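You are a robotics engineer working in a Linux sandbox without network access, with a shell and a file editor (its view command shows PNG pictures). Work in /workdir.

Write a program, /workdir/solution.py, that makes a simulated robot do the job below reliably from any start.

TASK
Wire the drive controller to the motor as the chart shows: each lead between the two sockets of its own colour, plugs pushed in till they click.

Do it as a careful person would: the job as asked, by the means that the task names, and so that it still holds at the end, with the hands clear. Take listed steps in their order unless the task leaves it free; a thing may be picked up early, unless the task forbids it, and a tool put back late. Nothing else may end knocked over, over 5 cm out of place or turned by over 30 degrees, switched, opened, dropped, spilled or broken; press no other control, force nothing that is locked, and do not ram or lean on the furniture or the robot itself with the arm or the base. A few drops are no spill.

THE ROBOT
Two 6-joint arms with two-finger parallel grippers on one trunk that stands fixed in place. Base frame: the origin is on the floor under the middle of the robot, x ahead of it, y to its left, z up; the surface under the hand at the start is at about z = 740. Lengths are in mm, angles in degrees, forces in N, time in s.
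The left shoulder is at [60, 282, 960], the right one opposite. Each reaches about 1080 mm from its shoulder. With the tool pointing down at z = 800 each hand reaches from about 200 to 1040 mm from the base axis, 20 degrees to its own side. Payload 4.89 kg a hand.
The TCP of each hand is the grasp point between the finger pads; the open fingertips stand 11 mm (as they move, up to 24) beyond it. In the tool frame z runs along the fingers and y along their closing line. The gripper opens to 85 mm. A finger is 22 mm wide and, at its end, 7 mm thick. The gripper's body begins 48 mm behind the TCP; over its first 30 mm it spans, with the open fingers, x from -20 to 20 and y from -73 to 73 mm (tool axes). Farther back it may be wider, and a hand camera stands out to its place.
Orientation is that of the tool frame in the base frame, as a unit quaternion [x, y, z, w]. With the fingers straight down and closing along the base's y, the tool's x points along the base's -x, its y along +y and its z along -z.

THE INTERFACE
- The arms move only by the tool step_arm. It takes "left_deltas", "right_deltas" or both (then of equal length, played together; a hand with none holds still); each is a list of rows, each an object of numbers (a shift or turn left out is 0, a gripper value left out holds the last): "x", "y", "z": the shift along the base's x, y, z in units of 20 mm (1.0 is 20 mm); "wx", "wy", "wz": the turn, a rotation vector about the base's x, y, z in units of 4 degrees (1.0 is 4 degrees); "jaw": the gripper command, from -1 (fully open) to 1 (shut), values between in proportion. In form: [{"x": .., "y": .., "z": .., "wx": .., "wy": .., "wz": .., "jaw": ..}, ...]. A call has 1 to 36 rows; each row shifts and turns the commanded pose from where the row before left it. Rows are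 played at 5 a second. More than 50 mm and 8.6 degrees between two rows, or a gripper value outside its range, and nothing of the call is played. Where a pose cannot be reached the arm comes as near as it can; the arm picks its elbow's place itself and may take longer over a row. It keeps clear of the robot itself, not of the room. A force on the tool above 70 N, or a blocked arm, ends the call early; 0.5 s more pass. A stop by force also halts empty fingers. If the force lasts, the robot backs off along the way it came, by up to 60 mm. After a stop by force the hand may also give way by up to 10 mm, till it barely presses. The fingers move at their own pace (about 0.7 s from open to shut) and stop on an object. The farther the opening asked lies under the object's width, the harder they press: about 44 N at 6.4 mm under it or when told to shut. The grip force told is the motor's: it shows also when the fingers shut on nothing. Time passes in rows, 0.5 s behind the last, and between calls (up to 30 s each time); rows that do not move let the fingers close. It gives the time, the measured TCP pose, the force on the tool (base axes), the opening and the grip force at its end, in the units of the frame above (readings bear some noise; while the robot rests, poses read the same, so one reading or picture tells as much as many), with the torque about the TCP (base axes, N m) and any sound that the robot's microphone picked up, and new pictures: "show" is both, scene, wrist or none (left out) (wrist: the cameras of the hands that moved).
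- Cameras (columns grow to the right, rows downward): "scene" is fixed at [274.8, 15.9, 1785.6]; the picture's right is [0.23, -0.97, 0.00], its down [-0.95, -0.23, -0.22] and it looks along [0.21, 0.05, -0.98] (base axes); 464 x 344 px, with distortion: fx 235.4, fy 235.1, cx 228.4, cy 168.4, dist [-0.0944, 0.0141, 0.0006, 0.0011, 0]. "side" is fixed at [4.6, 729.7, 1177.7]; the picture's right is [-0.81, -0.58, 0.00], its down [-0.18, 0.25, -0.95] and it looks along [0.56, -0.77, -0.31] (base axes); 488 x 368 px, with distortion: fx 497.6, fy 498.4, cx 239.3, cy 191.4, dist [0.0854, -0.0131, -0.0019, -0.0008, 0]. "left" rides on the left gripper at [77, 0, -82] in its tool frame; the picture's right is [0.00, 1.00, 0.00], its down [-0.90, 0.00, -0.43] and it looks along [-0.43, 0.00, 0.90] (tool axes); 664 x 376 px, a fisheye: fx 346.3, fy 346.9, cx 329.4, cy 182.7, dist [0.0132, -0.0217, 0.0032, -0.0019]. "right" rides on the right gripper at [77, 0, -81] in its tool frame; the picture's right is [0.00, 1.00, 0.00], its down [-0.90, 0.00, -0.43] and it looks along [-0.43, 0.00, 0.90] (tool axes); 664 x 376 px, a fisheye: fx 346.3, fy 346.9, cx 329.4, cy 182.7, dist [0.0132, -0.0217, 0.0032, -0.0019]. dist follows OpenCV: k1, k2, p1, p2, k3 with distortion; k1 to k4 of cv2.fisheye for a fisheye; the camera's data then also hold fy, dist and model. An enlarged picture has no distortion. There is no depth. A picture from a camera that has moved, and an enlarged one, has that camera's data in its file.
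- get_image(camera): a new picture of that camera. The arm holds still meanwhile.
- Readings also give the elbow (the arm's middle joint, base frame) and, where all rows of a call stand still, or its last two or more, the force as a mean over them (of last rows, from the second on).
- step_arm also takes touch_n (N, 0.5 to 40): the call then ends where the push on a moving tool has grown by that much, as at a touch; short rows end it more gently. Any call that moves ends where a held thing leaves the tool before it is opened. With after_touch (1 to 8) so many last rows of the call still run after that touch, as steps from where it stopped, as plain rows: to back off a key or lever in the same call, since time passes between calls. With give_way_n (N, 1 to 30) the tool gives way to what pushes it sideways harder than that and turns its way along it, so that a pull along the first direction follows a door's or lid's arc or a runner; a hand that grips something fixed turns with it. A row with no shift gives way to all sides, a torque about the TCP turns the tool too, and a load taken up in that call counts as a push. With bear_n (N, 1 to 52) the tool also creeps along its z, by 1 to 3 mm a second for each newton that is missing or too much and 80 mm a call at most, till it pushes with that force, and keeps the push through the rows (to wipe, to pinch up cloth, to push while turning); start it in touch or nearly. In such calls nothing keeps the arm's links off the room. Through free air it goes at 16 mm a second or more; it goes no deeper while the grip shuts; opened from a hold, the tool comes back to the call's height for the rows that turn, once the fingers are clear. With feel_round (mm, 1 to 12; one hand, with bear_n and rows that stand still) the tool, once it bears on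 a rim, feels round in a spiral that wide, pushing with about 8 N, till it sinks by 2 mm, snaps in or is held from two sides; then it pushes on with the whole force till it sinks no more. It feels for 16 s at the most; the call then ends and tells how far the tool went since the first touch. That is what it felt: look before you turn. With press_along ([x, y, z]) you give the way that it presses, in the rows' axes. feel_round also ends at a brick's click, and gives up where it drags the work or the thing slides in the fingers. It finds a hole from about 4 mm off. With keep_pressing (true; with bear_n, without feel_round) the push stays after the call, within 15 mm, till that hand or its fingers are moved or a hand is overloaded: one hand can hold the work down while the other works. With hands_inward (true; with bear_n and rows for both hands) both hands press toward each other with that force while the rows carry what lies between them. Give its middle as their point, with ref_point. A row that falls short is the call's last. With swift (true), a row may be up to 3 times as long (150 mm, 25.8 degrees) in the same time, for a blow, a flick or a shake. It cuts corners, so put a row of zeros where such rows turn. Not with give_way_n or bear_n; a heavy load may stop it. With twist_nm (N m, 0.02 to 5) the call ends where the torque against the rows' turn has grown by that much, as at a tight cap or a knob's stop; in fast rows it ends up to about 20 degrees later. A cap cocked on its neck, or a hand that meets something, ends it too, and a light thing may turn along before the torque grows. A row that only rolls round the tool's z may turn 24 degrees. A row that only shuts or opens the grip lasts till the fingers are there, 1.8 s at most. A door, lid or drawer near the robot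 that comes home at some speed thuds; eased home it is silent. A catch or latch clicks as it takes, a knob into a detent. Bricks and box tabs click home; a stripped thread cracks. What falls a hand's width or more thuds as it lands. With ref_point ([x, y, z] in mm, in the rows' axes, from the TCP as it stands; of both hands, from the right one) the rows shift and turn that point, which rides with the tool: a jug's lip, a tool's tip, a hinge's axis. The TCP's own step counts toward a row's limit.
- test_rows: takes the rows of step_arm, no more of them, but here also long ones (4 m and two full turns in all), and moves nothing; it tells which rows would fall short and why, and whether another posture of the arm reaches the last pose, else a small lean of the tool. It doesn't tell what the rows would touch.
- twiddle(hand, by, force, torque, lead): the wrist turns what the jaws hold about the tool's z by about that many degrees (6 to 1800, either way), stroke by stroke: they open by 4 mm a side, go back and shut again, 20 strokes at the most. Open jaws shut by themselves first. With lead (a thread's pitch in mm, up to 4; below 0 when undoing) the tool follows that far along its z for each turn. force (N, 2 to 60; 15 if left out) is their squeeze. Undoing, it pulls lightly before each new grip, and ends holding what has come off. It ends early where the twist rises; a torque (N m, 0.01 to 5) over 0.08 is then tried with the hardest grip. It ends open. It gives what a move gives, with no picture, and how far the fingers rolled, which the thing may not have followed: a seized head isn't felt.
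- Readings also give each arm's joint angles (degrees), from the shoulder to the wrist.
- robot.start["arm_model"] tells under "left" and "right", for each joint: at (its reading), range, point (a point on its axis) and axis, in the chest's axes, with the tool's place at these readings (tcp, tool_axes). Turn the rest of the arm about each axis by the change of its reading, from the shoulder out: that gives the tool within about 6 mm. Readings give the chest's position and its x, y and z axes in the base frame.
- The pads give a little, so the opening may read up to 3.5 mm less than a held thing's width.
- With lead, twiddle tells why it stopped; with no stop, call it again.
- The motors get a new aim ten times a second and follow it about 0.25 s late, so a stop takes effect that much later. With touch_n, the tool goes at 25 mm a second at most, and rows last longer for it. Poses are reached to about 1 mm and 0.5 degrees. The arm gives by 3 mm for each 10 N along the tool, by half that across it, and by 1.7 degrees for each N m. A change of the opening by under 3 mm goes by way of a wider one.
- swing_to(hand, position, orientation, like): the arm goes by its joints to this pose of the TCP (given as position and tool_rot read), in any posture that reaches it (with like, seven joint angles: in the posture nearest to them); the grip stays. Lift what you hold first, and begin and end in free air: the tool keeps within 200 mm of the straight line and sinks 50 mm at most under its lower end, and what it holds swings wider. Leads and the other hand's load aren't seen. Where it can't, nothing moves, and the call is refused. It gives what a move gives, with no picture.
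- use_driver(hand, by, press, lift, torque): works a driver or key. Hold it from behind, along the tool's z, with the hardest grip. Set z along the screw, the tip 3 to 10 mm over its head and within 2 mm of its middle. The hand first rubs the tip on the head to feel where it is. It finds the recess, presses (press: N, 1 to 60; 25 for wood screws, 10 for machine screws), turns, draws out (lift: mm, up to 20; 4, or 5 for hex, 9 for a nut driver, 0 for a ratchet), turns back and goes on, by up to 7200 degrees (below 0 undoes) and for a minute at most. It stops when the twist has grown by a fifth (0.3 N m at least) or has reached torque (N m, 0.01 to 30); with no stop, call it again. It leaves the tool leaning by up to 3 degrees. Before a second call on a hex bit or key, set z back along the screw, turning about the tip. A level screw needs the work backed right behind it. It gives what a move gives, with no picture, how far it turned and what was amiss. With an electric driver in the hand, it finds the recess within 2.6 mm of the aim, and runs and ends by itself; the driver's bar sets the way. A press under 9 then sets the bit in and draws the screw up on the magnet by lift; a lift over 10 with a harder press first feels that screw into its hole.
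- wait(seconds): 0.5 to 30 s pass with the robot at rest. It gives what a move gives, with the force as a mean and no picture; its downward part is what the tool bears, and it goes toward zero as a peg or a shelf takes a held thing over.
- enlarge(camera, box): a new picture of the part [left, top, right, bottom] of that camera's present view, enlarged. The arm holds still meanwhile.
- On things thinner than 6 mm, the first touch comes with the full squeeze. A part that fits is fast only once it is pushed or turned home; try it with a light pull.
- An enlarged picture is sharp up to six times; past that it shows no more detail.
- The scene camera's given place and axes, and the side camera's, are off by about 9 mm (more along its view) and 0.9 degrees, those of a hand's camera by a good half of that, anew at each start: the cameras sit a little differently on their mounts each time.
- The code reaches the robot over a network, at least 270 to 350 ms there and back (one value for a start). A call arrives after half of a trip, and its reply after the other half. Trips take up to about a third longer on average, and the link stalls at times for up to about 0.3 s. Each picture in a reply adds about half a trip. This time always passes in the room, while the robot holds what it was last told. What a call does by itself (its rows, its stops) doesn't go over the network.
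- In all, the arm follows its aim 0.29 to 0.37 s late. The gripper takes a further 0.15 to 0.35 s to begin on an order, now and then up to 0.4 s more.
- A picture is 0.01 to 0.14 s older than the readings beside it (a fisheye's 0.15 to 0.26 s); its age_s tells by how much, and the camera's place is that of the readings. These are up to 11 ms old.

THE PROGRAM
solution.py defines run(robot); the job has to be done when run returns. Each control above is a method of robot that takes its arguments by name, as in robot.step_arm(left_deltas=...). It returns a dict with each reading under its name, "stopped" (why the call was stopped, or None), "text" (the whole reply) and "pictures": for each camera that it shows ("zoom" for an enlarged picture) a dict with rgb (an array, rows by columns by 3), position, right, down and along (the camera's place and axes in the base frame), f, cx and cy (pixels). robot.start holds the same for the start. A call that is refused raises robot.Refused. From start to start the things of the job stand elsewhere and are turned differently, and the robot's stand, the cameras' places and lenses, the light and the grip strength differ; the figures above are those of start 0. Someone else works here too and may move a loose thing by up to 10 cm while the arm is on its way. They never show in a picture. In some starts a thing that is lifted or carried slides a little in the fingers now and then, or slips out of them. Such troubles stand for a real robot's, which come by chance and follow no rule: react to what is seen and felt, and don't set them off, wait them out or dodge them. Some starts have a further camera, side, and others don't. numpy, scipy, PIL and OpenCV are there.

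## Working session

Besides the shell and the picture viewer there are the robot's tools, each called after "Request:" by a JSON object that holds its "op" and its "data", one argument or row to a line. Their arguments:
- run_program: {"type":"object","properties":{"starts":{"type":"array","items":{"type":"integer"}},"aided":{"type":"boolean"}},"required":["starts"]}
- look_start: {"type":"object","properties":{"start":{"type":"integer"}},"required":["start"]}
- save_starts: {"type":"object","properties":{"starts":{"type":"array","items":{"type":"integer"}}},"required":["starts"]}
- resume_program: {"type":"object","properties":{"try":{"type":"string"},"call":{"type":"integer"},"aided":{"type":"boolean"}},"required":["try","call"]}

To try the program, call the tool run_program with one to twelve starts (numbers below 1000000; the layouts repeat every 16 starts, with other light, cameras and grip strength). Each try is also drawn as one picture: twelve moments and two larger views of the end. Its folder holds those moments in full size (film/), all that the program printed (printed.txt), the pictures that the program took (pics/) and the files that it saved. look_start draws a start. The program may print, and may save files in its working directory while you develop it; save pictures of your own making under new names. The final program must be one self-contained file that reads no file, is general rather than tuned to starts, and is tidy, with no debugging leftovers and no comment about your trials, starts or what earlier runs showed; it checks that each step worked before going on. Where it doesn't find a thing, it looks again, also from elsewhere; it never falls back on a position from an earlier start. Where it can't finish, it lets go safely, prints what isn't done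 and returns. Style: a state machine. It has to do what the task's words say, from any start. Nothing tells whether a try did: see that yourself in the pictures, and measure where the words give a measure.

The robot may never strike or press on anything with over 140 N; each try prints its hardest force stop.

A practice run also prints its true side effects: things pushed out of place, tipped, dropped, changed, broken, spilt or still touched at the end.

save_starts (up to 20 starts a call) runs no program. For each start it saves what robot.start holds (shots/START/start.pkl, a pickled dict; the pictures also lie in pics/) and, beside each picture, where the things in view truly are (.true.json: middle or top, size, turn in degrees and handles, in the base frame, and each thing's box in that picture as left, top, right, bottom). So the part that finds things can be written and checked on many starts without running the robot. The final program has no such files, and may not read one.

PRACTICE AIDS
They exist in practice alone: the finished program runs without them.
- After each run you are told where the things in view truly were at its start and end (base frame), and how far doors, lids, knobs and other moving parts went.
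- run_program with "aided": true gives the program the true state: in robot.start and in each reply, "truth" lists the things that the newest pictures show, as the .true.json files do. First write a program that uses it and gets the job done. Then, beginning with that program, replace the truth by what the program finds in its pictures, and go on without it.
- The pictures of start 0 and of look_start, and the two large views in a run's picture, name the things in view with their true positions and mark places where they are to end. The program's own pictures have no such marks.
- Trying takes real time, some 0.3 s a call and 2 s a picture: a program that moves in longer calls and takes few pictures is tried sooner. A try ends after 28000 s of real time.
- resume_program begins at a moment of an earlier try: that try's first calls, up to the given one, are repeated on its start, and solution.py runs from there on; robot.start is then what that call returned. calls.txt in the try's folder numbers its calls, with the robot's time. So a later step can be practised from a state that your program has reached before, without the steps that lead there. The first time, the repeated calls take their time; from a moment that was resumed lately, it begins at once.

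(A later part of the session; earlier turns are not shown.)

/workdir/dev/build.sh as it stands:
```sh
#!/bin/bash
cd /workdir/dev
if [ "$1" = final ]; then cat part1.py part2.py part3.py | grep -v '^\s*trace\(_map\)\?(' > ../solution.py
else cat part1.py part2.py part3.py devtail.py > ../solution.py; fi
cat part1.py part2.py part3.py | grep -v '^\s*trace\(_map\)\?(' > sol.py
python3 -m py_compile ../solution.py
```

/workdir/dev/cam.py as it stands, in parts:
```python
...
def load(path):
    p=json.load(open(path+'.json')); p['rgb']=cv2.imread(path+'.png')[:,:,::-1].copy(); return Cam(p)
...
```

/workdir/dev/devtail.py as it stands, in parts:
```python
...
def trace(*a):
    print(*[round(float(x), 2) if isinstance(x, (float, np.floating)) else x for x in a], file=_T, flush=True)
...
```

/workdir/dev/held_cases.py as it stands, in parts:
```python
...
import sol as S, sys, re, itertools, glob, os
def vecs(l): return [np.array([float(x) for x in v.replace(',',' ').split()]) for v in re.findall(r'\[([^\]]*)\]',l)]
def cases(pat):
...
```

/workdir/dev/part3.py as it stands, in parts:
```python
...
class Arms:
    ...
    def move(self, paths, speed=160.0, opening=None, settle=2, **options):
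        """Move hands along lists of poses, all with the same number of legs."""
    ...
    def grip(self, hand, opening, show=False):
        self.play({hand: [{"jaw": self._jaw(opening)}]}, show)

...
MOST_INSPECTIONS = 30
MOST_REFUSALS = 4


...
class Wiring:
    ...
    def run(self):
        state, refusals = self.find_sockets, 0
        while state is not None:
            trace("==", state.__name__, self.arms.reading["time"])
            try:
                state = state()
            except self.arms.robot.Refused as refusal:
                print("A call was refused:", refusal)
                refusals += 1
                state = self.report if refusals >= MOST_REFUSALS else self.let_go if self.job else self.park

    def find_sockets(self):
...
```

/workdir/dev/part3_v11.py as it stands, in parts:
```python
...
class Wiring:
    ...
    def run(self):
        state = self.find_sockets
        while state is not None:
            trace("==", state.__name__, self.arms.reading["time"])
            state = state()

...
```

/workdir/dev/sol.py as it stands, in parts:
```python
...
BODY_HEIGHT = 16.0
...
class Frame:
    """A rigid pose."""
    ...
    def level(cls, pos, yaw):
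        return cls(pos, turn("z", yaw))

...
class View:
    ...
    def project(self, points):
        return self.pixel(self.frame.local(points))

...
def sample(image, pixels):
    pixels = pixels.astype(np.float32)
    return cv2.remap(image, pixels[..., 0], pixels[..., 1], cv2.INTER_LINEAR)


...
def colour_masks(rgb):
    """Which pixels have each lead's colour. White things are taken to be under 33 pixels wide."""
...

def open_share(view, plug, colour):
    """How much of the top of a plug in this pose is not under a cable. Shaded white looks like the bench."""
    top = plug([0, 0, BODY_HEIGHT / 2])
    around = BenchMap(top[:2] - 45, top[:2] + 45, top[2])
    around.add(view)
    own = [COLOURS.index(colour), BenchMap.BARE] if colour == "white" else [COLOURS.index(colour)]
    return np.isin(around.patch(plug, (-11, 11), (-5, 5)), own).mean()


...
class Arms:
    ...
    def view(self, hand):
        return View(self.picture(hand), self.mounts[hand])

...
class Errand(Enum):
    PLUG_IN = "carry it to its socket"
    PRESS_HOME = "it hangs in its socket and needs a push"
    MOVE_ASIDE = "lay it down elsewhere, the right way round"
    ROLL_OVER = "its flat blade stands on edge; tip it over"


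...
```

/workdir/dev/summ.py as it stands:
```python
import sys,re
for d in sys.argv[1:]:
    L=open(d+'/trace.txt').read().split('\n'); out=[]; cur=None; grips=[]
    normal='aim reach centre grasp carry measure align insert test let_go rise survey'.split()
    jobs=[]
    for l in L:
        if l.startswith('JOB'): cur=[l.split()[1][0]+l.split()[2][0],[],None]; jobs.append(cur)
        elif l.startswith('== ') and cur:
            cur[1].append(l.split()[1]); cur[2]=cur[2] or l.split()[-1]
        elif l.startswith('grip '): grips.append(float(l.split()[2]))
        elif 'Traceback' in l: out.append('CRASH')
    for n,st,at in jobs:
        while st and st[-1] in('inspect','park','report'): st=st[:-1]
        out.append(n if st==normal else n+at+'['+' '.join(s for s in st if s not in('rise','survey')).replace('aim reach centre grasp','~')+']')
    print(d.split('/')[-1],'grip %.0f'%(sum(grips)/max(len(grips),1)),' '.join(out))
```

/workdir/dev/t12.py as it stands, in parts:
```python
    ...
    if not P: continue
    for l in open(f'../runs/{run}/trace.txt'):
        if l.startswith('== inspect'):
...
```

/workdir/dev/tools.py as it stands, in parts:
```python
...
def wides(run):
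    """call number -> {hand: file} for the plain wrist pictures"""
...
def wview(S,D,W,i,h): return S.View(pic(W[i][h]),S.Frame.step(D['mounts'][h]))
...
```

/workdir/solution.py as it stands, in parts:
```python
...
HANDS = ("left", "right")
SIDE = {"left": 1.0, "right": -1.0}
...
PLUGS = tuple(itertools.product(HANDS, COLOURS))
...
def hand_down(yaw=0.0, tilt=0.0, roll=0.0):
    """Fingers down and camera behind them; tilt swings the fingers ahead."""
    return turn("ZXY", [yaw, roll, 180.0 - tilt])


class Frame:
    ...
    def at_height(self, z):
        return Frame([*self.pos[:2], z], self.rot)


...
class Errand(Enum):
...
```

View /tmp/a.png

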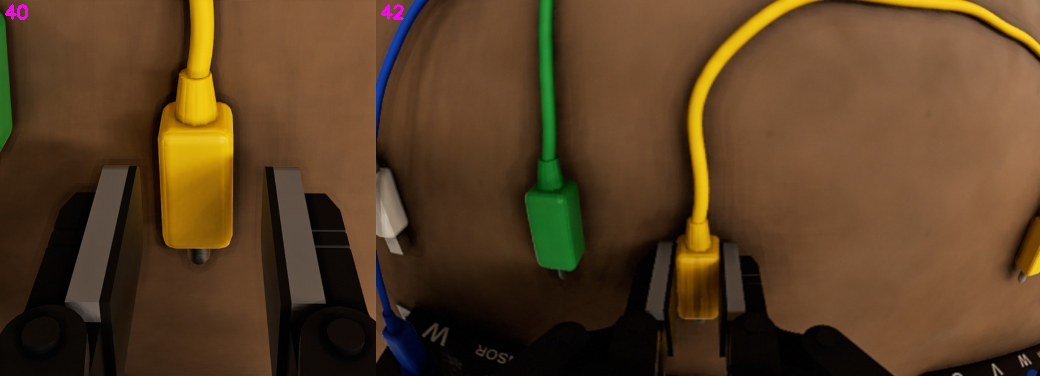

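```bash
cd /workdir/dev && cat > t13.py <<'E'
from tools import *
import sol as S, sys, glob, os, re
ims=[];n=0
for run in sorted(os.path.basename(p) for p in glob.glob('../runs/01[0-3]_*')):
    try: D,W=wides(run)
    except Exception as e: print(run,e); continue
    lines=open(f'../runs/{run}/trace.txt').read().split('\n')
    for k,l in enumerate(lines):
        if l.startswith('JOB'): h,c=l.split()[1:3]; er=l.split()[-1]
        if l.startswith('grip') and 'bare' in l:
            n+=1; b=float(l.split()[4]); i=int(lines[k+1].split('@')[1])
            if b<.97 and er!='PRESS_HOME' and i in W:
                im=cv2.imread(W[i][h]+'.png')[180:376,260:410]; im=cv2.resize(im,None,fx=1.4,fy=1.4); cv2.putText(im,f'{run[:3]}/{run[9:]} {b} {l.split()[1]}',(2,14),0,.5,(255,0,255),2); ims.append(im)
print(n,len(ims))
ims+= [ims[0]*0]*(-len(ims)%8)
cv2.imwrite('/tmp/a.png',np.vstack([np.hstack(ims[k:k+8]) for k in range(0,len(ims),8)]))
E
python3 t13.py
```

```text
369 19
```

View /tmp/a.png

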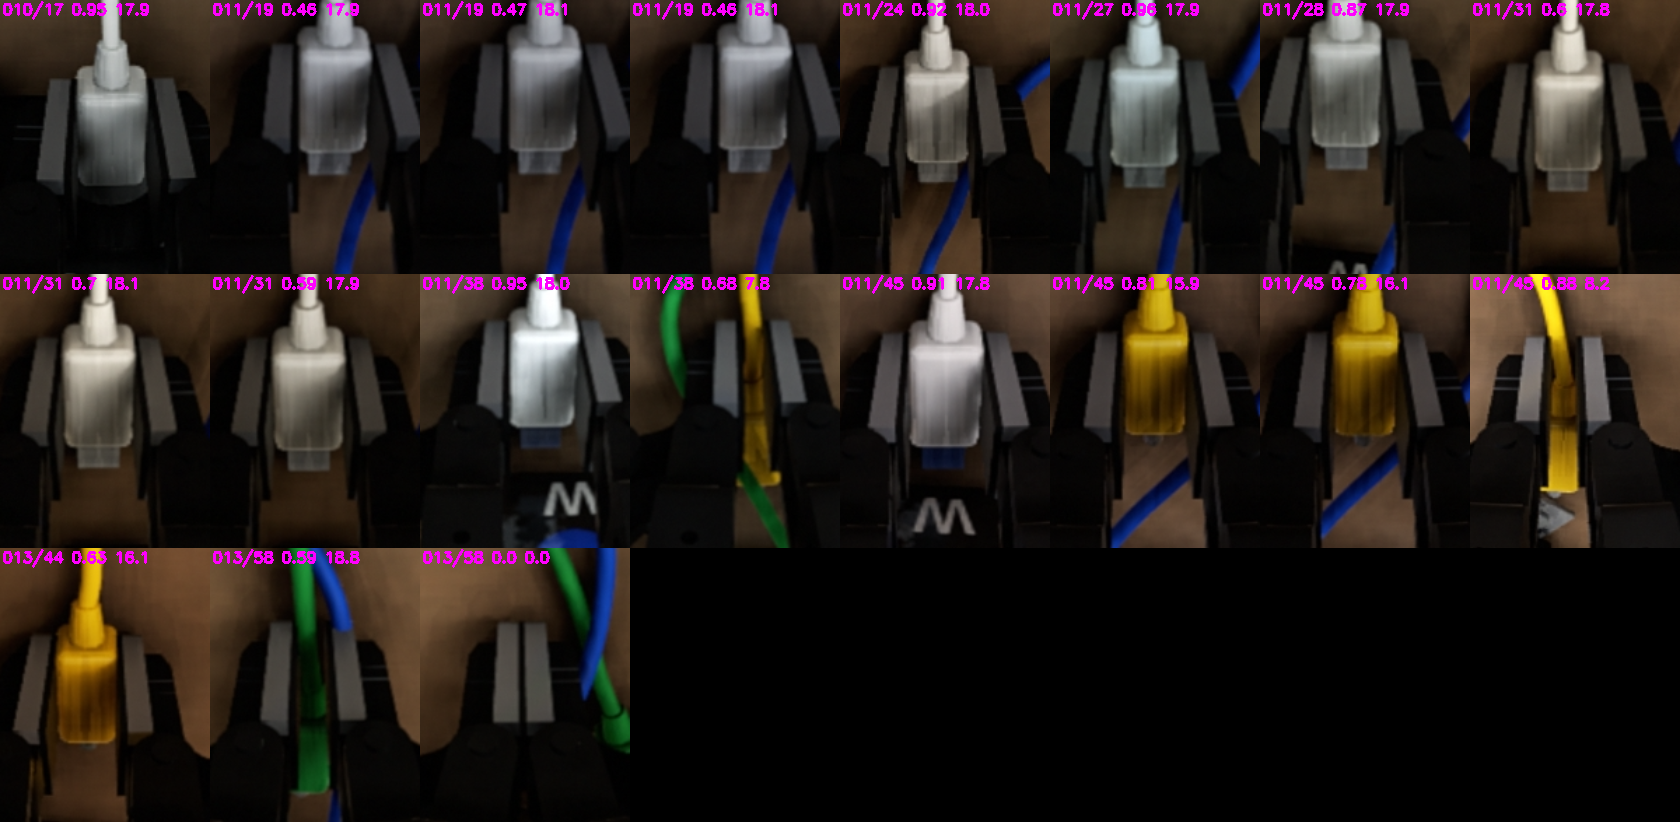

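```bash
cd /workdir/dev && python3 - <<'E'
s=open('part2.py').read()
a=s.index("def open_share(")
s=s[:a]+'''def open_share(view, plug, colour):
    """How much of the top of a plug in this pose is not under another lead. Shaded white is told by its greyness."""
    x, y = np.meshgrid(np.arange(-11.0, 11.0), np.arange(-5.0, 5.0))
    rgb = sample(view.rgb, view.project(plug(np.stack([x, y, np.full_like(x, BODY_HEIGHT / 2)], axis=-1))))
    masks = dict(colour_masks(rgb), white=rgb.min(axis=-1) > 0.6 * rgb.max(axis=-1) + 5.0)
    return 1.0 - np.any([mask for other, mask in masks.items() if other != colour], axis=0).mean()
'''
open('part2.py','w').write(s)
E
./build.sh; cat > t14.py <<'E'
from tools import *
import sol as S, sys, glob, os, re
def vecs(l): return [np.array([float(x) for x in v.replace(',',' ').split()]) for v in re.findall(r'\[([^\]]*)\]',l)]
R=[]
for run in sorted(os.path.basename(p) for p in glob.glob('../runs/01[0-3]_*')):
    D,W=wides(run)
    lines=open(f'../runs/{run}/trace.txt').read().split('\n')
    for k,l in enumerate(lines):
        if l.startswith('JOB'): h,c=l.split()[1:3]; er=l.split()[-1]
        if l.startswith('grip') and 'bare' in l and 'TRUE' in l and er!='PRESS_HOME':
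            i=int(lines[k+1].split('@')[1])
            if i in W: R.append((round(S.open_share(wview(S,D,W,i,h),S.Frame.level(vecs(l)[0],float(l.split()[-2])),c),2),run,c,l.split()[1]))
print(len(R),sorted(R)[:12])
E
python3 t14.py
```

```text
353 [(np.float64(0.88), '011_start38', 'yellow', '7.8'), (np.float64(1.0), '010_start16', 'blue', '15.8'), (np.float64(1.0), '010_start16', 'blue', '15.9'), (np.float64(1.0), '010_start16', 'green', '16.1'), (np.float64(1.0), '010_start16', 'green', '16.1'), (np.float64(1.0), '010_start16', 'white', '18.0'), (np.float64(1.0), '010_start16', 'white', '18.0'), (np.float64(1.0), '010_start16', 'yellow', '15.7'), (np.float64(1.0), '010_start16', 'yellow', '15.8'), (np.float64(1.0), '010_start17', 'blue', '15.9'), (np.float64(1.0), '010_start17', 'blue', '16.0'), (np.float64(1.0), '010_start17', 'green', '16.0')]
```

```bash
cd /workdir/dev && python3 - <<'E'
s=open('part3.py').read()
def rep(old,new):
    global s
    assert s.count(old)==1,(s.count(old),old)
    s=s.replace(old,new)
rep("        state, refusals = self.find_sockets, 0\n","        state = self.find_sockets\n")
rep("""                refusals += 1
                state = self.report if refusals >= MOST_REFUSALS else self.let_go if self.job else self.park
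""","""                leaving = state in (self.let_go, self.rise, self.park)
                state = self.report if leaving else self.let_go if self.job else self.park
""")
rep("MOST_REFUSALS = 4\n","")
open('part3.py','w').write(s)
E
cat > mischief.py <<'E'


_Plain = Wiring
class Wiring(_Plain):
    """Dev only: lets plugs fall or lays them down badly, to exercise the recovery states."""
    def __init__(s, robot):
        super().__init__(robot)
        s.rng = np.random.default_rng(int(np.asarray(robot.start['pictures']['left']['rgb']).sum()) % 100000)
        keys = list(PLUGS); s.rng.shuffle(keys); keys = [tuple(k) for k in keys]
        s.todo = dict(zip([k for k in keys if k[1] != 'white'], ['fall', 'fall_near', 'turn']))
        s.todo[[k for k in keys if k[1] == 'white'][0]] = 'roll'
        trace('MISCHIEF plan', s.todo)
    def fall(s):
        s.arms.grip(s.job.hand, 24); s.arms.grip(s.job.hand, 0, show=True)
    def measure(s):
        job, arms = s.job, s.arms
        what = s.todo.get(job.key)
        if what in ('fall', 'turn', 'roll'):
            del s.todo[job.key]; trace('MISCHIEF', what)
            tool = arms.tool(job.hand)
            if what == 'turn':
                goal = Frame(tool.pos + [-70, 0, 0], hand_down(SIDE[job.hand] * s.rng.uniform(80, 125)))
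                arms.move({job.hand: [goal, goal.at_height(s.bench_z + 30)]}, speed=25, touch_n=4)
            if what == 'roll':
                goal = Frame(tool.pos + [-60, 0, 10], hand_down(0, roll=-SIDE[job.hand] * 65))
                arms.move({job.hand: [goal, goal.at_height(s.bench_z + 62)]}, speed=25, touch_n=4)
            s.fall()
            return s.let_go
        return super().measure()
    def insert(s):
        if s.todo.get(s.job.key) == 'fall_near':
            del s.todo[s.job.key]; trace('MISCHIEF fall_near'); s.fall()
        return super().insert()
E
./build.sh; cat mischief.py >> ../solution.py; python3 -m py_compile ../solution.py
```

```text
(no output)
```

Request:
{"op": "run_program", "data": {
  "starts": [48,49,50,53,59,60],
  "aided": true
}}

```text
start 48: the program ran to its end; ended at 638 s after 286 calls; force stops 0; side effects: none; picture: runs/014_start48/film.png
truly, at the start (base frame, mm): yellow lead middle [311.0, -51.0, 743.0]; yellow plug middle [388.0, 46.0, 748.0], turned -89.0 degrees; yellow plug middle [391.0, -144.0, 748.0], turned -89.0 degrees; green lead middle [278.0, -29.0, 743.0]; green plug middle [391.0, 111.0, 748.0], turned -92.0 degrees; green plug middle [381.0, -178.0, 748.0], turned -91.0 degrees; blue lead middle [274.0, -55.0, 743.0]; blue plug middle [397.0, 150.0, 748.0], turned -86.0 degrees; blue plug middle [428.0, -239.0, 748.0], turned -86.0 degrees; white lead middle [259.0, -68.0, 742.0]; white plug middle [411.0, 188.0, 748.0], turned -86.0 degrees; white plug middle [443.0, -301.0, 748.0], turned -86.0 degrees; aerosol can middle [830.0, 520.0, 837.0], turned -104.0 degrees
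truly, at the end (base frame, mm): yellow lead middle [435.0, -64.0, 770.0]; yellow plug middle [499.0, 55.0, 780.0], turned -89.0 degrees; yellow plug middle [498.0, -184.0, 780.0], turned -93.0 degrees; green lead middle [383.0, -13.0, 756.0]; green plug middle [499.0, 105.0, 779.0], turned -90.0 degrees; green plug middle [499.0, -135.0, 780.0], turned -90.0 degrees; blue lead middle [372.0, -68.0, 754.0]; blue plug middle [499.0, 155.0, 780.0], turned -90.0 degrees; blue plug middle [499.0, -285.0, 780.0], turned -90.0 degrees; white lead middle [319.0, -39.0, 750.0]; white plug middle [500.0, 205.0, 780.0], turned -90.0 degrees; white plug middle [500.0, -235.0, 780.0], turned -90.0 degrees

start 49: the program ran to its end; ended at 713 s after 304 calls; force stops 0; side effects: none; picture: runs/014_start49/film.png
truly, at the start (base frame, mm): yellow lead middle [478.0, -107.0, 743.0]; yellow plug middle [525.0, 7.0, 748.0], turned -73.0 degrees; yellow plug middle [581.0, -174.0, 748.0], turned -73.0 degrees; green lead middle [443.0, -100.0, 744.0]; green plug middle [544.0, 45.0, 748.0], turned -88.0 degrees; green plug middle [563.0, -226.0, 748.0], turned -82.0 degrees; blue lead middle [440.0, -85.0, 744.0]; blue plug middle [563.0, 114.0, 748.0], turned -92.0 degrees; blue plug middle [582.0, -276.0, 748.0], turned -88.0 degrees; white lead middle [417.0, -72.0, 742.0]; white plug middle [598.0, 164.0, 748.0], turned -93.0 degrees; white plug middle [571.0, -326.0, 748.0], turned -93.0 degrees
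truly, at the end (base frame, mm): yellow lead middle [585.0, -115.0, 770.0]; yellow plug middle [649.0, 5.0, 780.0], turned -89.0 degrees; yellow plug middle [649.0, -234.0, 780.0], turned -91.0 degrees; green lead middle [532.0, -63.0, 759.0]; green plug middle [649.0, 55.0, 780.0], turned -90.0 degrees; green plug middle [649.0, -185.0, 780.0], turned -90.0 degrees; blue lead middle [520.0, -109.0, 755.0]; blue plug middle [649.0, 105.0, 780.0], turned -90.0 degrees; blue plug middle [649.0, -335.0, 780.0], turned -90.0 degrees; white lead middle [495.0, -70.0, 751.0]; white plug middle [650.0, 155.0, 780.0], turned -90.0 degrees; white plug middle [650.0, -285.0, 779.0], turned -90.0 degrees

start 50: the program ran to its end; ended at 693 s after 291 calls; force stops 0; side effects: none; picture: runs/014_start50/film.png
truly, at the start (base frame, mm): yellow lead middle [490.0, -104.0, 743.0]; yellow plug middle [556.0, 1.0, 748.0], turned -83.0 degrees; yellow plug middle [580.0, -188.0, 748.0], turned -83.0 degrees; green lead middle [431.0, -96.0, 744.0]; green plug middle [546.0, 45.0, 748.0], turned -92.0 degrees; green plug middle [533.0, -245.0, 748.0], turned -94.0 degrees; blue lead middle [427.0, -117.0, 744.0]; blue plug middle [523.0, 103.0, 748.0], turned -72.0 degrees; blue plug middle [609.0, -276.0, 748.0], turned -79.0 degrees; white lead middle [396.0, -82.0, 742.0]; white plug middle [571.0, 158.0, 748.0], turned -92.0 degrees; white plug middle [558.0, -332.0, 748.0], turned -92.0 degrees
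truly, at the end (base frame, mm): yellow lead middle [585.0, -116.0, 770.0]; yellow plug middle [648.0, 4.0, 780.0], turned -88.0 degrees; yellow plug middle [649.0, -234.0, 780.0], turned -92.0 degrees; green lead middle [537.0, -75.0, 757.0]; green plug middle [649.0, 55.0, 780.0], turned -90.0 degrees; green plug middle [648.0, -185.0, 781.0], turned -90.0 degrees; blue lead middle [525.0, -119.0, 754.0]; blue plug middle [649.0, 105.0, 780.0], turned -90.0 degrees; blue plug middle [649.0, -335.0, 780.0], turned -90.0 degrees; white lead middle [462.0, -66.0, 750.0]; white plug middle [650.0, 155.0, 780.0], turned -90.0 degrees; white plug middle [650.0, -285.0, 780.0], turned -90.0 degrees

start 53: the program ran to its end; ended at 703 s after 292 calls; force stops 0; side effects: none; picture: runs/014_start53/film.png
truly, at the start (base frame, mm): yellow lead middle [484.0, -78.0, 743.0]; yellow plug middle [489.0, 45.0, 748.0], turned -53.0 degrees; yellow plug middle [604.0, -106.0, 748.0], turned -53.0 degrees; green lead middle [416.0, -49.0, 743.0]; green plug middle [514.0, 104.0, 748.0], turned -86.0 degrees; green plug middle [535.0, -185.0, 748.0], turned -86.0 degrees; blue lead middle [390.0, -60.0, 744.0]; blue plug middle [514.0, 146.0, 748.0], turned -86.0 degrees; blue plug middle [540.0, -243.0, 748.0], turned -86.0 degrees; white lead middle [414.0, -71.0, 742.0]; white plug middle [558.0, 188.0, 748.0], turned -84.0 degrees; white plug middle [605.0, -300.0, 748.0], turned -85.0 degrees; aerosol can middle [980.0, 520.0, 837.0], turned -104.0 degrees
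truly, at the end (base frame, mm): yellow lead middle [585.0, -65.0, 772.0]; yellow plug middle [649.0, 55.0, 780.0], turned -90.0 degrees; yellow plug middle [649.0, -184.0, 780.0], turned -91.0 degrees; green lead middle [533.0, -15.0, 761.0]; green plug middle [649.0, 105.0, 780.0], turned -90.0 degrees; green plug middle [649.0, -135.0, 780.0], turned -90.0 degrees; blue lead middle [525.0, -62.0, 753.0]; blue plug middle [649.0, 155.0, 780.0], turned -90.0 degrees; blue plug middle [649.0, -285.0, 780.0], turned -90.0 degrees; white lead middle [471.0, -49.0, 750.0]; white plug middle [650.0, 205.0, 780.0], turned -90.0 degrees; white plug middle [650.0, -235.0, 780.0], turned -89.0 degrees

start 59: the program ran to its end; ended at 735 s after 302 calls; force stops 0; side effects: none; picture: runs/014_start59/film.png
truly, at the start (base frame, mm): yellow lead middle [397.0, -70.0, 743.0]; yellow plug middle [489.0, 13.0, 748.0], turned -98.0 degrees; yellow plug middle [461.0, -175.0, 748.0], turned -98.0 degrees; green lead middle [331.0, -106.0, 745.0]; green plug middle [383.0, 59.0, 749.0], turned -74.0 degrees; green plug middle [489.0, -202.0, 748.0], turned -72.0 degrees; blue lead middle [364.0, -95.0, 743.0]; blue plug middle [495.0, 105.0, 748.0], turned -88.0 degrees; blue plug middle [507.0, -284.0, 748.0], turned -88.0 degrees; white lead middle [291.0, -97.0, 742.0]; white plug middle [456.0, 151.0, 748.0], turned -89.0 degrees; white plug middle [462.0, -339.0, 748.0], turned -89.0 degrees
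truly, at the end (base frame, mm): yellow lead middle [485.0, -115.0, 773.0]; yellow plug middle [549.0, 5.0, 780.0], turned -89.0 degrees; yellow plug middle [549.0, -235.0, 780.0], turned -91.0 degrees; green lead middle [434.0, -68.0, 756.0]; green plug middle [549.0, 55.0, 780.0], turned -90.0 degrees; green plug middle [549.0, -185.0, 780.0], turned -89.0 degrees; blue lead middle [419.0, -113.0, 752.0]; blue plug middle [549.0, 105.0, 780.0], turned -90.0 degrees; blue plug middle [549.0, -335.0, 780.0], turned -90.0 degrees; white lead middle [372.0, -89.0, 751.0]; white plug middle [550.0, 155.0, 780.0], turned -90.0 degrees; white plug middle [550.0, -285.0, 780.0], turned -90.0 degrees

start 60: the program ran to its end; ended at 688 s after 291 calls; force stops 0; side effects: none; picture: runs/014_start60/film.png
truly, at the start (base frame, mm): yellow lead middle [392.0, -214.0, 743.0]; yellow plug middle [453.0, -107.0, 748.0], turned -80.0 degrees; yellow plug middle [486.0, -294.0, 748.0], turned -80.0 degrees; green lead middle [351.0, -212.0, 743.0]; green plug middle [446.0, -58.0, 748.0], turned -85.0 degrees; green plug middle [472.0, -347.0, 748.0], turned -85.0 degrees; blue lead middle [336.0, -197.0, 743.0]; blue plug middle [483.0, -9.0, 748.0], turned -93.0 degrees; blue plug middle [464.0, -398.0, 748.0], turned -93.0 degrees; white lead middle [276.0, -237.0, 740.0]; white plug middle [399.0, 34.0, 748.0], turned -80.0 degrees; white plug middle [485.0, -449.0, 748.0], turned -80.0 degrees
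truly, at the end (base frame, mm): yellow lead middle [485.0, -214.0, 769.0]; yellow plug middle [549.0, -95.0, 780.0], turned -89.0 degrees; yellow plug middle [548.0, -334.0, 780.0], turned -93.0 degrees; green lead middle [433.0, -170.0, 756.0]; green plug middle [549.0, -45.0, 780.0], turned -90.0 degrees; green plug middle [549.0, -285.0, 780.0], turned -90.0 degrees; blue lead middle [424.0, -209.0, 755.0]; blue plug middle [549.0, 5.0, 780.0], turned -90.0 degrees; blue plug middle [549.0, -434.0, 780.0], turned -92.0 degrees; white lead middle [368.0, -192.0, 751.0]; white plug middle [550.0, 55.0, 780.0], turned -90.0 degrees; white plug middle [550.0, -385.0, 780.0], turned -90.0 degrees
```

```bash
cd /workdir; python3 dev/summ.py runs/014_* ; cat runs/014_*/printed.txt | head; grep -h "^probe" runs/014_*/trace.txt | sort -k3 -n -r | head -5; for r in 48 49 50 53 59 60; do echo "-- $r"; awk '/^MISCHIEF/&&!/plan/{m=$2; key=job} /^JOB/{job=$2" "$3; if (job in was){show=was[job]; delete was[job]} else show=""} /^MISCHIEF/&&!/plan/{was[job]=$2} /^aim/&&show{print show, job, $0; show=""}' runs/014_start$r/trace.txt | sed 's/  */ /g'; done
```

```text
014_start48 grip 28 rb@9[~ carry measure let_go] ry lw lg@73[~ carry measure align insert let_go inspect] lb rg@123[~ carry measure let_go] rw@139[~ carry measure let_go] rw rb lg rg ly
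014_start49 grip 40 rg rw@33[~ carry measure let_go] rb@50[~ carry measure align insert let_go inspect] ly@75[~ carry measure let_go] lb lw ry@141[aim tow let_go] rw ly lg@200[~ carry measure let_go] rb@216[aim tow let_go] lg rb ry
014_start50 grip 20 ry lg lb lw@77[~ carry measure let_go] rb@94[~ carry measure let_go] rw rg@132[~ carry measure let_go] rb lw rg ly@225[~ carry measure align insert let_go inspect] ly@251[aim tow let_go] ly
014_start53 grip 29 rw lg lb@60[~ carry measure let_go] lw@77[~ carry measure let_go] ry rg@117[~ carry measure align insert let_go inspect] lw@143[aim tow let_go] lb rb rg lw ly@247[~ carry measure let_go] ly
014_start59 grip 40 rb@9[~ carry measure align insert let_go inspect] rw lg@58[~ carry measure let_go] lb ly@98[~ carry measure let_go] lw@114[~ carry measure let_go] rg@131[aim tow let_go] rg ry lw rb@212[aim tow let_go] lg rb ly
014_start60 grip 24 rb ry@35[~ carry measure let_go] ly@52[~ carry measure let_go] lg@68[~ carry measure align insert let_go inspect] lb lw@117[~ carry measure let_go] ry rg rw lw lg@226[aim tow let_go] lg ly
probe 20.0 0.4
probe 22.1 0.3
probe 20.0 0.2
probe 19.8 0.2
probe 19.8 0.2
-- 48
roll right white aim [ 345.6 -196.32 747.84 -1.92 4.81 41.3 ] 0.95 TRUE [346.0, -195.0, 749.0] 41.0 88
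turn right blue aim [ 364.9 -292.75 747.09 0.5 0.6 -57.37] 0.99 TRUE [363.0, -292.0, 748.0] -57.0 90
fall_near left green aim [482.2 99.66 745.68 0.16 -0.35 -9.64] 0.96 TRUE [482.0, 99.0, 748.0] -9.0 90
fall right green aim [ 421.63 -141.92 748.74 -0.13 2.2 10.18] 0.94 TRUE [420.0, -143.0, 749.0] 10.0 85
-- 49
roll right white aim [ 506.38 -254.41 746.54 -0.52 4.03 19.72] 0.95 TRUE [508.0, -255.0, 748.0] 20.0 90
turn left yellow aim [553.07 -12.9 748.85 0.06 0.36 20.58] 1.0 TRUE [552.0, -13.0, 748.0] 20.0 90
fall_near right blue aim [ 640.6 -335.89 745.87 0.12 -0.5 -17.55] 0.91 TRUE [640.0, -336.0, 748.0] -18.0 90
fall left green aim [574.45 61.15 748.21 -0.03 0.62 -0.79] 0.97 TRUE [574.0, 62.0, 748.0] -1.0 90
-- 50
fall right blue aim [ 596.39 -315.2 746.31 -0.19 0.12 -8.36] 0.93 TRUE [596.0, -317.0, 748.0] -8.0 90
roll left white aim [510.85 157.32 749.39 -0.09 0.98 -1.24] 0.91 TRUE [512.0, 158.0, 748.0] -1.0 90
turn right green aim [ 503.15 -194.56 747.98 0.83 1.15 -66.3 ] 1.0 TRUE [503.0, -195.0, 748.0] -66.0 88
fall_near left yellow aim [640.21 -21.28 747.74 0.04 0.51 7.36] 0.98 TRUE [639.0, -21.0, 748.0] 7.0 90
-- 53
roll left white aim [509.96 176.76 758.45 4.02 1.59 -4.34] 0.89 TRUE [512.0, 177.0, 764.0] -4.0 90
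turn left blue aim [501.86 152.83 747.22 -0.3 0.97 42.69] 1.0 TRUE [501.0, 152.0, 748.0] 43.0 90
fall_near right green aim [ 632.77 -136.66 747.66 -0.07 2.14 4.52] 0.97 TRUE [632.0, -138.0, 749.0] 5.0 85
fall left yellow aim [600.48 23.95 748.02 0.06 0.58 8.89] 1.0 TRUE [600.0, 23.0, 748.0] 9.0 90
-- 59
roll left white aim [407.8 129.42 747.97 0.34 3. -6.82] 0.95 TRUE [410.0, 129.0, 748.0] -7.0 90
fall_near right blue aim [ 507.86 -311.42 744.9 -0.24 0.19 -10.66] 0.95 TRUE [507.0, -312.0, 748.0] -11.0 90
turn left green aim [453.02 32.38 749.02 0.16 1.42 5.26] 1.0 TRUE [453.0, 32.0, 749.0] 5.0 88
fall left yellow aim [469.96 -12.47 748.74 0.11 0.48 30.95] 1.0 TRUE [470.0, -13.0, 748.0] 31.0 90
-- 60
turn right yellow aim [ 418.51 -320.42 748.13 0.09 0.36 -43.25] 1.0 TRUE [417.0, -320.0, 748.0] -43.0 90
roll left white aim [409.66 26.38 746.92 0.16 3.32 0.05] 0.95 TRUE [412.0, 26.0, 748.0] 0.0 90
fall_near left green aim [529. -73.37 745.49 -0.07 -0.88 -14.99] 1.0 TRUE [529.0, -74.0, 748.0] -15.0 90
fall left yellow aim [ 475.02 -109.26 748.25 -0.23 0.38 30.52] 1.0 TRUE [475.0, -110.0, 748.0] 31.0 90
```

```bash
cd /workdir/dev && cat > mischief2.py <<'E'


_Plain = Wiring
class Wiring(_Plain):
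    """Dev only: stands the white plugs on edge, to exercise the roll-over errand."""
    def carry(s):
        if s.job.colour == 'white' and s.tries[s.job.key] == 1:
            trace('MISCHIEF edge'); s.job.errand = Errand.ROLL_OVER
        return super().carry()
    def job_cost(s, job, jobs):
        return super().job_cost(job, jobs) - (30 if job.colour == 'white' else 0)
    def survey(s):
        if all((h, 'white') in s.seated for h in HANDS): return s.park
        return super().survey()
E
./build.sh; cat mischief2.py >> ../solution.py; python3 -m py_compile ../solution.py
```

```text
(no output)
```

Request:
{"op": "run_program", "data": {
  "starts": [48,49,59],
  "aided": true
}}

```text
start 48: the program ran to its end; ended at 215 s after 88 calls; force stops 0; side effects: none; picture: runs/015_start48/film.png
truly, at the start (base frame, mm): yellow lead middle [311.0, -51.0, 743.0]; yellow plug middle [388.0, 46.0, 748.0], turned -89.0 degrees; yellow plug middle [391.0, -144.0, 748.0], turned -89.0 degrees; green lead middle [278.0, -29.0, 743.0]; green plug middle [391.0, 111.0, 748.0], turned -92.0 degrees; green plug middle [381.0, -178.0, 748.0], turned -91.0 degrees; blue lead middle [274.0, -55.0, 743.0]; blue plug middle [397.0, 150.0, 748.0], turned -86.0 degrees; blue plug middle [428.0, -239.0, 748.0], turned -86.0 degrees; white lead middle [259.0, -68.0, 742.0]; white plug middle [411.0, 188.0, 748.0], turned -86.0 degrees; white plug middle [443.0, -301.0, 748.0], turned -86.0 degrees; aerosol can middle [830.0, 520.0, 837.0], turned -104.0 degrees
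truly, at the end (base frame, mm): yellow lead middle [311.0, -51.0, 743.0]; yellow plug middle [388.0, 46.0, 748.0], turned -89.0 degrees; yellow plug middle [391.0, -144.0, 748.0], turned -89.0 degrees; green lead middle [278.0, -29.0, 743.0]; green plug middle [391.0, 112.0, 748.0], turned -92.0 degrees; green plug middle [381.0, -178.0, 748.0], turned -91.0 degrees; blue lead middle [276.0, -55.0, 743.0]; blue plug middle [398.0, 150.0, 748.0], turned -86.0 degrees; blue plug middle [432.0, -236.0, 748.0], turned -84.0 degrees; white lead middle [318.0, -46.0, 753.0]; white plug middle [500.0, 205.0, 780.0], turned -90.0 degrees; white plug middle [500.0, -236.0, 780.0], turned -89.0 degrees
Not done: the blue plug of the left unit.
Not done: the green plug of the left unit.
Not done: the white plug of the left unit.
Not done: the yellow plug of the left unit.
Not done: the blue plug of the right unit.
Not done: the green plug of the right unit.
Not done: the white plug of the right unit.
Not done: the yellow plug of the right unit.

start 49: the program ran to its end; ended at 226 s after 91 calls; force stops 0; side effects: none; picture: runs/015_start49/film.png
truly, at the start (base frame, mm): yellow lead middle [478.0, -107.0, 743.0]; yellow plug middle [525.0, 7.0, 748.0], turned -73.0 degrees; yellow plug middle [581.0, -174.0, 748.0], turned -73.0 degrees; green lead middle [443.0, -100.0, 744.0]; green plug middle [544.0, 45.0, 748.0], turned -88.0 degrees; green plug middle [563.0, -226.0, 748.0], turned -82.0 degrees; blue lead middle [440.0, -85.0, 744.0]; blue plug middle [563.0, 114.0, 748.0], turned -92.0 degrees; blue plug middle [582.0, -276.0, 748.0], turned -88.0 degrees; white lead middle [417.0, -72.0, 742.0]; white plug middle [598.0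, 164.0, 748.0], turned -93.0 degrees; white plug middle [571.0, -326.0, 748.0], turned -93.0 degrees
truly, at the end (base frame, mm): yellow lead middle [478.0, -107.0, 743.0]; yellow plug middle [525.0, 7.0, 748.0], turned -73.0 degrees; yellow plug middle [581.0, -174.0, 748.0], turned -73.0 degrees; green lead middle [443.0, -100.0, 744.0]; green plug middle [544.0, 45.0, 748.0], turned -88.0 degrees; green plug middle [563.0, -226.0, 748.0], turned -82.0 degrees; blue lead middle [443.0, -84.0, 744.0]; blue plug middle [568.0, 115.0, 748.0], turned -95.0 degrees; blue plug middle [582.0, -275.0, 748.0], turned -88.0 degrees; white lead middle [461.0, -65.0, 751.0]; white plug middle [650.0, 155.0, 779.0], turned -90.0 degrees; white plug middle [651.0, -285.0, 780.0], turned -90.0 degrees
Not done: the blue plug of the left unit.
Not done: the green plug of the left unit.
Not done: the white plug of the left unit.
Not done: the yellow plug of the left unit.
Not done: the blue plug of the right unit.
Not done: the green plug of the right unit.
Not done: the white plug of the right unit.
Not done: the yellow plug of the right unit.

start 59: the program ran to its end; ended at 266 s after 105 calls; force stops 0; side effects: none; picture: runs/015_start59/film.png
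truly, at the start (base frame, mm): yellow lead middle [397.0, -70.0, 743.0]; yellow plug middle [489.0, 13.0, 748.0], turned -98.0 degrees; yellow plug middle [461.0, -175.0, 748.0], turned -98.0 degrees; green lead middle [331.0, -106.0, 745.0]; green plug middle [383.0, 59.0, 749.0], turned -74.0 degrees; green plug middle [489.0, -202.0, 748.0], turned -72.0 degrees; blue lead middle [364.0, -95.0, 743.0]; blue plug middle [495.0, 105.0, 748.0], turned -88.0 degrees; blue plug middle [507.0, -284.0, 748.0], turned -88.0 degrees; white lead middle [291.0, -97.0, 742.0]; white plug middle [456.0, 151.0, 748.0], turned -89.0 degrees; white plug middle [462.0, -339.0, 748.0], turned -89.0 degrees
truly, at the end (base frame, mm): yellow lead middle [397.0, -70.0, 743.0]; yellow plug middle [489.0, 13.0, 748.0], turned -98.0 degrees; yellow plug middle [461.0, -175.0, 748.0], turned -98.0 degrees; green lead middle [331.0, -106.0, 746.0]; green plug middle [383.0, 59.0, 749.0], turned -74.0 degrees; green plug middle [489.0, -202.0, 748.0], turned -72.0 degrees; blue lead middle [353.0, -96.0, 743.0]; blue plug middle [495.0, 105.0, 748.0], turned -88.0 degrees; blue plug middle [467.0, -286.0, 748.0], turned -83.0 degrees; white lead middle [359.0, -83.0, 752.0]; white plug middle [550.0, 155.0, 780.0], turned -90.0 degrees; white plug middle [550.0, -285.0, 780.0], turned -90.0 degrees
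Not done: the blue plug of the left unit.
Not done: the green plug of the left unit.
Not done: the white plug of the left unit.
Not done: the yellow plug of the left unit.
Not done: the blue plug of the right unit.
Not done: the green plug of the right unit.
Not done: the white plug of the right unit.
Not done: the yellow plug of the right unit.
```

```bash
cd /workdir && python3 dev/summ.py runs/015_*; for r in 48 49 59; do echo -- $r; grep -E "^(JOB|grip|aim|MISCHIEF|   call.*stopped)" runs/015_start$r/trace.txt | sed 's/  */ /g' | cut -c1-130; done
```

```text
015_start48 grip 28 lw@9[~ carry set_down let_go] rw@25[~ carry set_down let_go] lw rw
015_start49 grip 40 rw@9[~ carry set_down let_go] lw@25[~ carry set_down let_go] rw lw
015_start59 grip 40 lw@9[~ carry set_down let_go] lw rb@48[~ carry set_down let_go] rw@64[~ carry set_down let_go] rw
-- 48
JOB left white 1 PLUG_IN
aim [409.09 188.47 747.15 -0.06 2.78 2.93] 0.95 TRUE [411.0, 188.0, 748.0] 4.0 90
grip 18.0 28.0 bare 1.0 TRUE [411.0, 188.0, 748.0] 3.0 90
MISCHIEF edge
JOB right white 1 PLUG_IN
aim [ 441.92 -301.19 747. -0.2 4.03 3.42] 0.94 TRUE [443.0, -301.0, 748.0] 4.0 90
grip 17.9 27.6 bare 1.0 TRUE [443.0, -300.0, 748.0] 3.0 90
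MISCHIEF edge
 call 38 step_arm stopped in row 10 (right hand): the force on the tool changed by as much as was asked; the
JOB left white 2 PLUG_IN
aim [416.08 191.4 746.97 -0.05 2.24 3.16] 0.96 TRUE [418.0, 191.0, 748.0] 4.0 90
grip 17.8 27.0 bare 1.0 TRUE [418.0, 192.0, 748.0] 3.0 91
JOB right white 2 PLUG_IN
aim [ 417.82 -326.86 747.14 0.26 4.19 -2.35] 0.95 TRUE [419.0, -327.0, 748.0] -2.0 90
grip 17.9 27.9 bare 1.0 TRUE [418.0, -326.0, 748.0] -3.0 90
-- 49
JOB right white 1 PLUG_IN
aim [ 569.57 -324.77 746.39 0.31 3.85 -2.99] 0.95 TRUE [571.0, -326.0, 748.0] -3.0 90
grip 18.2 40.3 bare 1.0 TRUE [571.0, -325.0, 748.0] -3.0 90
MISCHIEF edge
JOB left white 1 PLUG_IN
aim [596.63 163.06 748.34 0.26 3.06 -2.9 ] 0.94 TRUE [598.0, 164.0, 748.0] -3.0 90
grip 18.0 40.0 bare 1.0 TRUE [598.0, 164.0, 748.0] -2.0 90
MISCHIEF edge
JOB right white 2 PLUG_IN
aim [ 565.46 -331.87 746.5 0.38 3.67 -3.31] 0.94 TRUE [567.0, -333.0, 748.0] -3.0 90
grip 18.0 40.1 bare 1.0 TRUE [567.0, -332.0, 748.0] -3.0 90
JOB left white 2 PLUG_IN
aim [565.26 151.11 748.27 0.48 3.46 -8.76] 0.94 TRUE [567.0, 151.0, 748.0] -9.0 90
grip 18.0 40.0 bare 1.0 TRUE [567.0, 152.0, 748.0] -9.0 90
-- 59
JOB left white 1 PLUG_IN
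aim [453.2 150.78 747.73 -0.01 3.36 0.95] 0.94 TRUE [456.0, 151.0, 748.0] 1.0 90
grip 17.8 39.4 bare 1.0 TRUE [455.0, 151.0, 748.0] 1.0 90
MISCHIEF edge
JOB left white 2 PLUG_IN
aim [450.32 148.45 747.45 0.17 3.07 -1.34] 0.96 TRUE [453.0, 148.0, 748.0] -1.0 90
grip 17.9 39.6 bare 1.0 TRUE [453.0, 148.0, 748.0] -1.0 90
JOB right blue 1 MOVE_ASIDE
aim [ 508.13 -283.75 744.5 -0.18 0.62 1.87] 0.97 TRUE [507.0, -284.0, 748.0] 2.0 90
grip 16.1 39.9 bare 1.0 TRUE [507.0, -284.0, 748.0] 2.0 90
 call 61 step_arm stopped in row 12 (right hand): the force on the tool changed by as much as was asked; the
JOB right white 1 PLUG_IN
aim [ 461.39 -339.07 745.64 0.15 3.73 0.64] 0.95 TRUE [462.0, -339.0, 748.0] 1.0 90
grip 17.9 39.9 bare 1.0 TRUE [462.0, -339.0, 748.0] 1.0 90
MISCHIEF edge
JOB right white 2 PLUG_IN
aim [ 466.53 -344.22 746.16 0.26 3.64 -5.23] 0.94 TRUE [467.0, -345.0, 748.0] -5.0 90
grip 18.2 39.6 bare 1.0 TRUE [468.0, -343.0, 748.0] -5.0 90
```

```bash
cd /workdir && cat > dev/jumps.py <<'E'
import pickle,sys,numpy as np,glob,os
for run in sorted(glob.glob('/workdir/runs/01[0-4]_*')):
    D=pickle.load(open(run+'/log.pkl','rb')); L=D['log']
    st={}; job=''
    for l in open(run+'/trace.txt'):
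        if l.startswith('JOB'): job=' '.join(l.split()[1:4])
        if l.startswith('=='): st[int(l.split('@')[1])+1]=(l.split()[1],job)
    last={}; cur=('',''); hist=[]
    for i,(n,k,o) in enumerate(L,1):
        cur=st.get(i,cur); hist.append(cur)
        for t in o.get('truth') or []:
            nm=t['name']
            if nm.endswith('plug'): continue
            p=np.array(t.get('centre'),float)
            if nm in last and np.linalg.norm(p-last[nm][1])>25 and not any(nm.split()[0] in h[1] for h in hist[last[nm][0]-1:]):
                print(os.path.basename(run),nm,last[nm],'->',i,p,cur)
            last[nm]=(i,p)
E
python3 dev/jumps.py; grep -il "slip\|left the tool\|leaves" runs/01*/trace.txt runs/01*/calls.txt; grep -h "   call" runs/01[0-4]*/trace.txt | sed 's/^ *call [0-9]* //; s/row [0-9]*//' | cut -c1-100| sort | uniq -c | sort -rn | head -20
```

```text
010_start22 green lead (201, array([380., -56., 756.])) -> 202 [396. -37. 767.] ('carry', 'left yellow 2')
010_start22 blue lead (201, array([ 375., -113.,  755.])) -> 202 [390. -87. 767.] ('carry', 'left yellow 2')
010_start26 green lead (167, array([385.,  21., 756.])) -> 168 [405.   6. 776.] ('carry', 'right yellow 1')
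011_start19 green lead (148, array([ 433., -167.,  760.])) -> 149 [ 446. -204.  785.] ('carry', 'right yellow 1')
011_start19 green lead (150, array([ 446., -204.,  785.])) -> 151 [ 433. -170.  759.] ('align', 'right yellow 1')
011_start20 green lead (26, array([367., -15., 744.])) -> 27 [398. -35. 744.] ('align', 'right blue 1')
011_start23 green lead (168, array([537., -78., 758.])) -> 169 [551. -93. 774.] ('carry', 'right yellow 1')
011_start23 blue lead (168, array([ 525., -104.,  755.])) -> 169 [ 539. -131.  768.] ('carry', 'right yellow 1')
011_start27 yellow lead (104, array([ 484., -115.,  771.])) -> 105 [ 477. -131.  791.] ('carry', 'right green 1')
011_start30 yellow lead (19, array([371., -54., 748.])) -> 20 [405. -39. 746.] ('align', 'left green 1')
011_start31 blue lead (126, array([ 419., -117.,  757.])) -> 127 [ 437. -103.  776.] ('carry', 'right green 1')
011_start31 blue lead (128, array([ 437., -103.,  776.])) -> 129 [ 422. -115.  755.] ('align', 'right green 1')
011_start38 yellow lead (151, array([362., -57., 760.])) -> 152 [382. -75. 760.] ('align', 'right green 1')
011_start45 yellow lead (145, array([434., -16., 773.])) -> 146 [441. -43. 791.] ('carry', 'right blue 1')
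011_start45 yellow lead (159, array([434., -26., 775.])) -> 160 [440. -44. 792.] ('carry', 'right blue 2')
011_start45 yellow lead (173, array([438., -32., 769.])) -> 174 [441. -44. 796.] ('carry', 'right blue 3')
011_start45 yellow lead (217, array([423., -15., 765.])) -> 218 [ 401. -128.  779.] ('carry', 'right blue 7')
011_start45 yellow lead (219, array([ 399., -143.,  779.])) -> 220 [ 400. -146.  747.] ('let_go', 'right blue 7')
012_start36 green lead (20, array([367., -15., 744.])) -> 21 [397. -36. 744.] ('align', 'right blue 1')
012_start40 green lead (195, array([437., -85., 759.])) -> 196 [433. -83. 788.] ('rise', 'right yellow 3')
012_start40 green lead (196, array([433., -83., 788.])) -> 197 [436. -74. 757.] ('survey', 'right yellow 3')
012_start42 green lead (216, array([384.,  41., 757.])) -> 217 [389.  64. 770.] ('carry', 'left yellow 1')
012_start42 white lead (216, array([387.,  29., 755.])) -> 217 [391.  53. 770.] ('carry', 'left yellow 1')
012_start42 white lead (218, array([391.,  53., 770.])) -> 219 [420.  63. 764.] ('align', 'left yellow 1')
012_start43 yellow lead (158, array([ 444., -145.,  756.])) -> 159 [ 426. -167.  780.] ('carry', 'right green 1')
012_start46 yellow lead (20, array([369., -57., 748.])) -> 21 [405. -40. 747.] ('align', 'left green 1')
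012_start51 green lead (177, array([ 434., -168.,  759.])) -> 178 [ 446. -202.  785.] ('carry', 'right yellow 1')
012_start51 green lead (179, array([ 446., -202.,  785.])) -> 180 [ 434. -170.  759.] ('align', 'right yellow 1')
012_start54 yellow lead (151, array([362., -57., 759.])) -> 152 [382. -74. 758.] ('align', 'right green 1')
012_start54 blue lead (202, array([ 376., -117.,  754.])) -> 203 [ 386. -136.  771.] ('carry', 'right yellow 4')
012_start61 yellow lead (131, array([394., -43., 756.])) -> 132 [ 350. -110.  758.] ('carry', 'right blue 1')
012_start61 yellow lead (157, array([ 353., -109.,  753.])) -> 158 [366. -78. 776.] ('carry', 'right green 1')
012_start61 blue lead (157, array([366., -10., 755.])) -> 158 [382.   5. 770.] ('carry', 'right green 1')
013_start35 green lead (233, array([ 394., -165.,  750.])) -> 234 [ 399. -197.  750.] ('carry', 'right yellow 1')
013_start52 green lead (20, array([367., -15., 744.])) -> 21 [397. -36. 744.] ('align', 'right blue 1')
013_start52 green lead (196, array([493.,  14., 757.])) -> 197 [496.  -3. 784.] ('carry', 'right yellow 2')
013_start52 green lead (198, array([496.,  -3., 784.])) -> 199 [485.  29. 756.] ('align', 'right yellow 2')
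013_start55 green lead (172, array([534., -76., 757.])) -> 173 [542. -49. 778.] ('carry', 'left yellow 1')
013_start55 blue lead (172, array([ 524., -114.,  754.])) -> 173 [537. -88. 774.] ('carry', 'left yellow 1')
013_start58 green lead (177, array([367.,  28., 752.])) -> 178 [371.  50. 771.] ('carry', 'left yellow 1')
013_start58 blue lead (211, array([373.,  17., 758.])) -> 212 [377.  22. 801.] ('rise', 'left green 4')
013_start58 white lead (211, array([365.,  51., 752.])) -> 212 [359.  49. 777.] ('rise', 'left green 4')
013_start58 blue lead (212, array([377.,  22., 801.])) -> 213 [382.  -5. 755.] ('survey', 'left green 4')
013_start58 white lead (212, array([359.,  49., 777.])) -> 213 [365.  47. 751.] ('survey', 'left green 4')
013_start58 white lead (222, array([366.,  44., 750.])) -> 223 [383.  24. 753.] ('carry', 'left green 5')
013_start70 yellow lead (160, array([362., -55., 758.])) -> 161 [382. -74. 758.] ('align', 'right green 1')
013_start70 blue lead (197, array([ 381., -115.,  754.])) -> 198 [ 387. -140.  773.] ('carry', 'right yellow 2')
013_start77 yellow lead (138, array([392., -44., 756.])) -> 139 [ 350. -110.  758.] ('carry', 'right blue 1')
013_start77 yellow lead (162, array([ 352., -110.,  753.])) -> 163 [371. -77. 783.] ('carry', 'right green 1')
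013_start77 blue lead (162, array([366., -11., 756.])) -> 163 [385.  -2. 773.] ('carry', 'right green 1')
013_start77 yellow lead (165, array([374., -73., 782.])) -> 166 [383. -63. 756.] ('align', 'right green 1')
013_start77 green lead (187, array([382.,  38., 756.])) -> 188 [390.  65. 763.] ('carry', 'left yellow 1')
014_start59 green lead (174, array([389., -85., 752.])) -> 175 [ 399. -128.  773.] ('carry', 'right yellow 1')
014_start59 green lead (176, array([ 399., -128.,  773.])) -> 177 [ 385. -100.  753.] ('align', 'right yellow 1')
014_start60 blue lead (166, array([ 421., -216.,  755.])) -> 167 [ 429. -200.  774.] ('carry', 'right green 1')
    383 step_arm snap 
     14 step_arm  stopped in  (right hand): the force on the tool changed by as much as was asked; the 
     14 step_arm  stopped in  (left hand): the force on the tool changed by as much as was asked; the c
     11 step_arm  stopped in  (right hand): the force on the tool changed by as much as was asked; the
     10 step_arm  stopped in  (left hand): the force on the tool passed its limit at 70 N (the readings
      7 step_arm pop 
      3 step_arm  stopped in  (left hand): the force on the tool changed by as much as was asked; the 
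      2 step_arm thud 
      1 step_arm pop stopped in  (right hand): the force on the tool changed by as much as was asked; the
```

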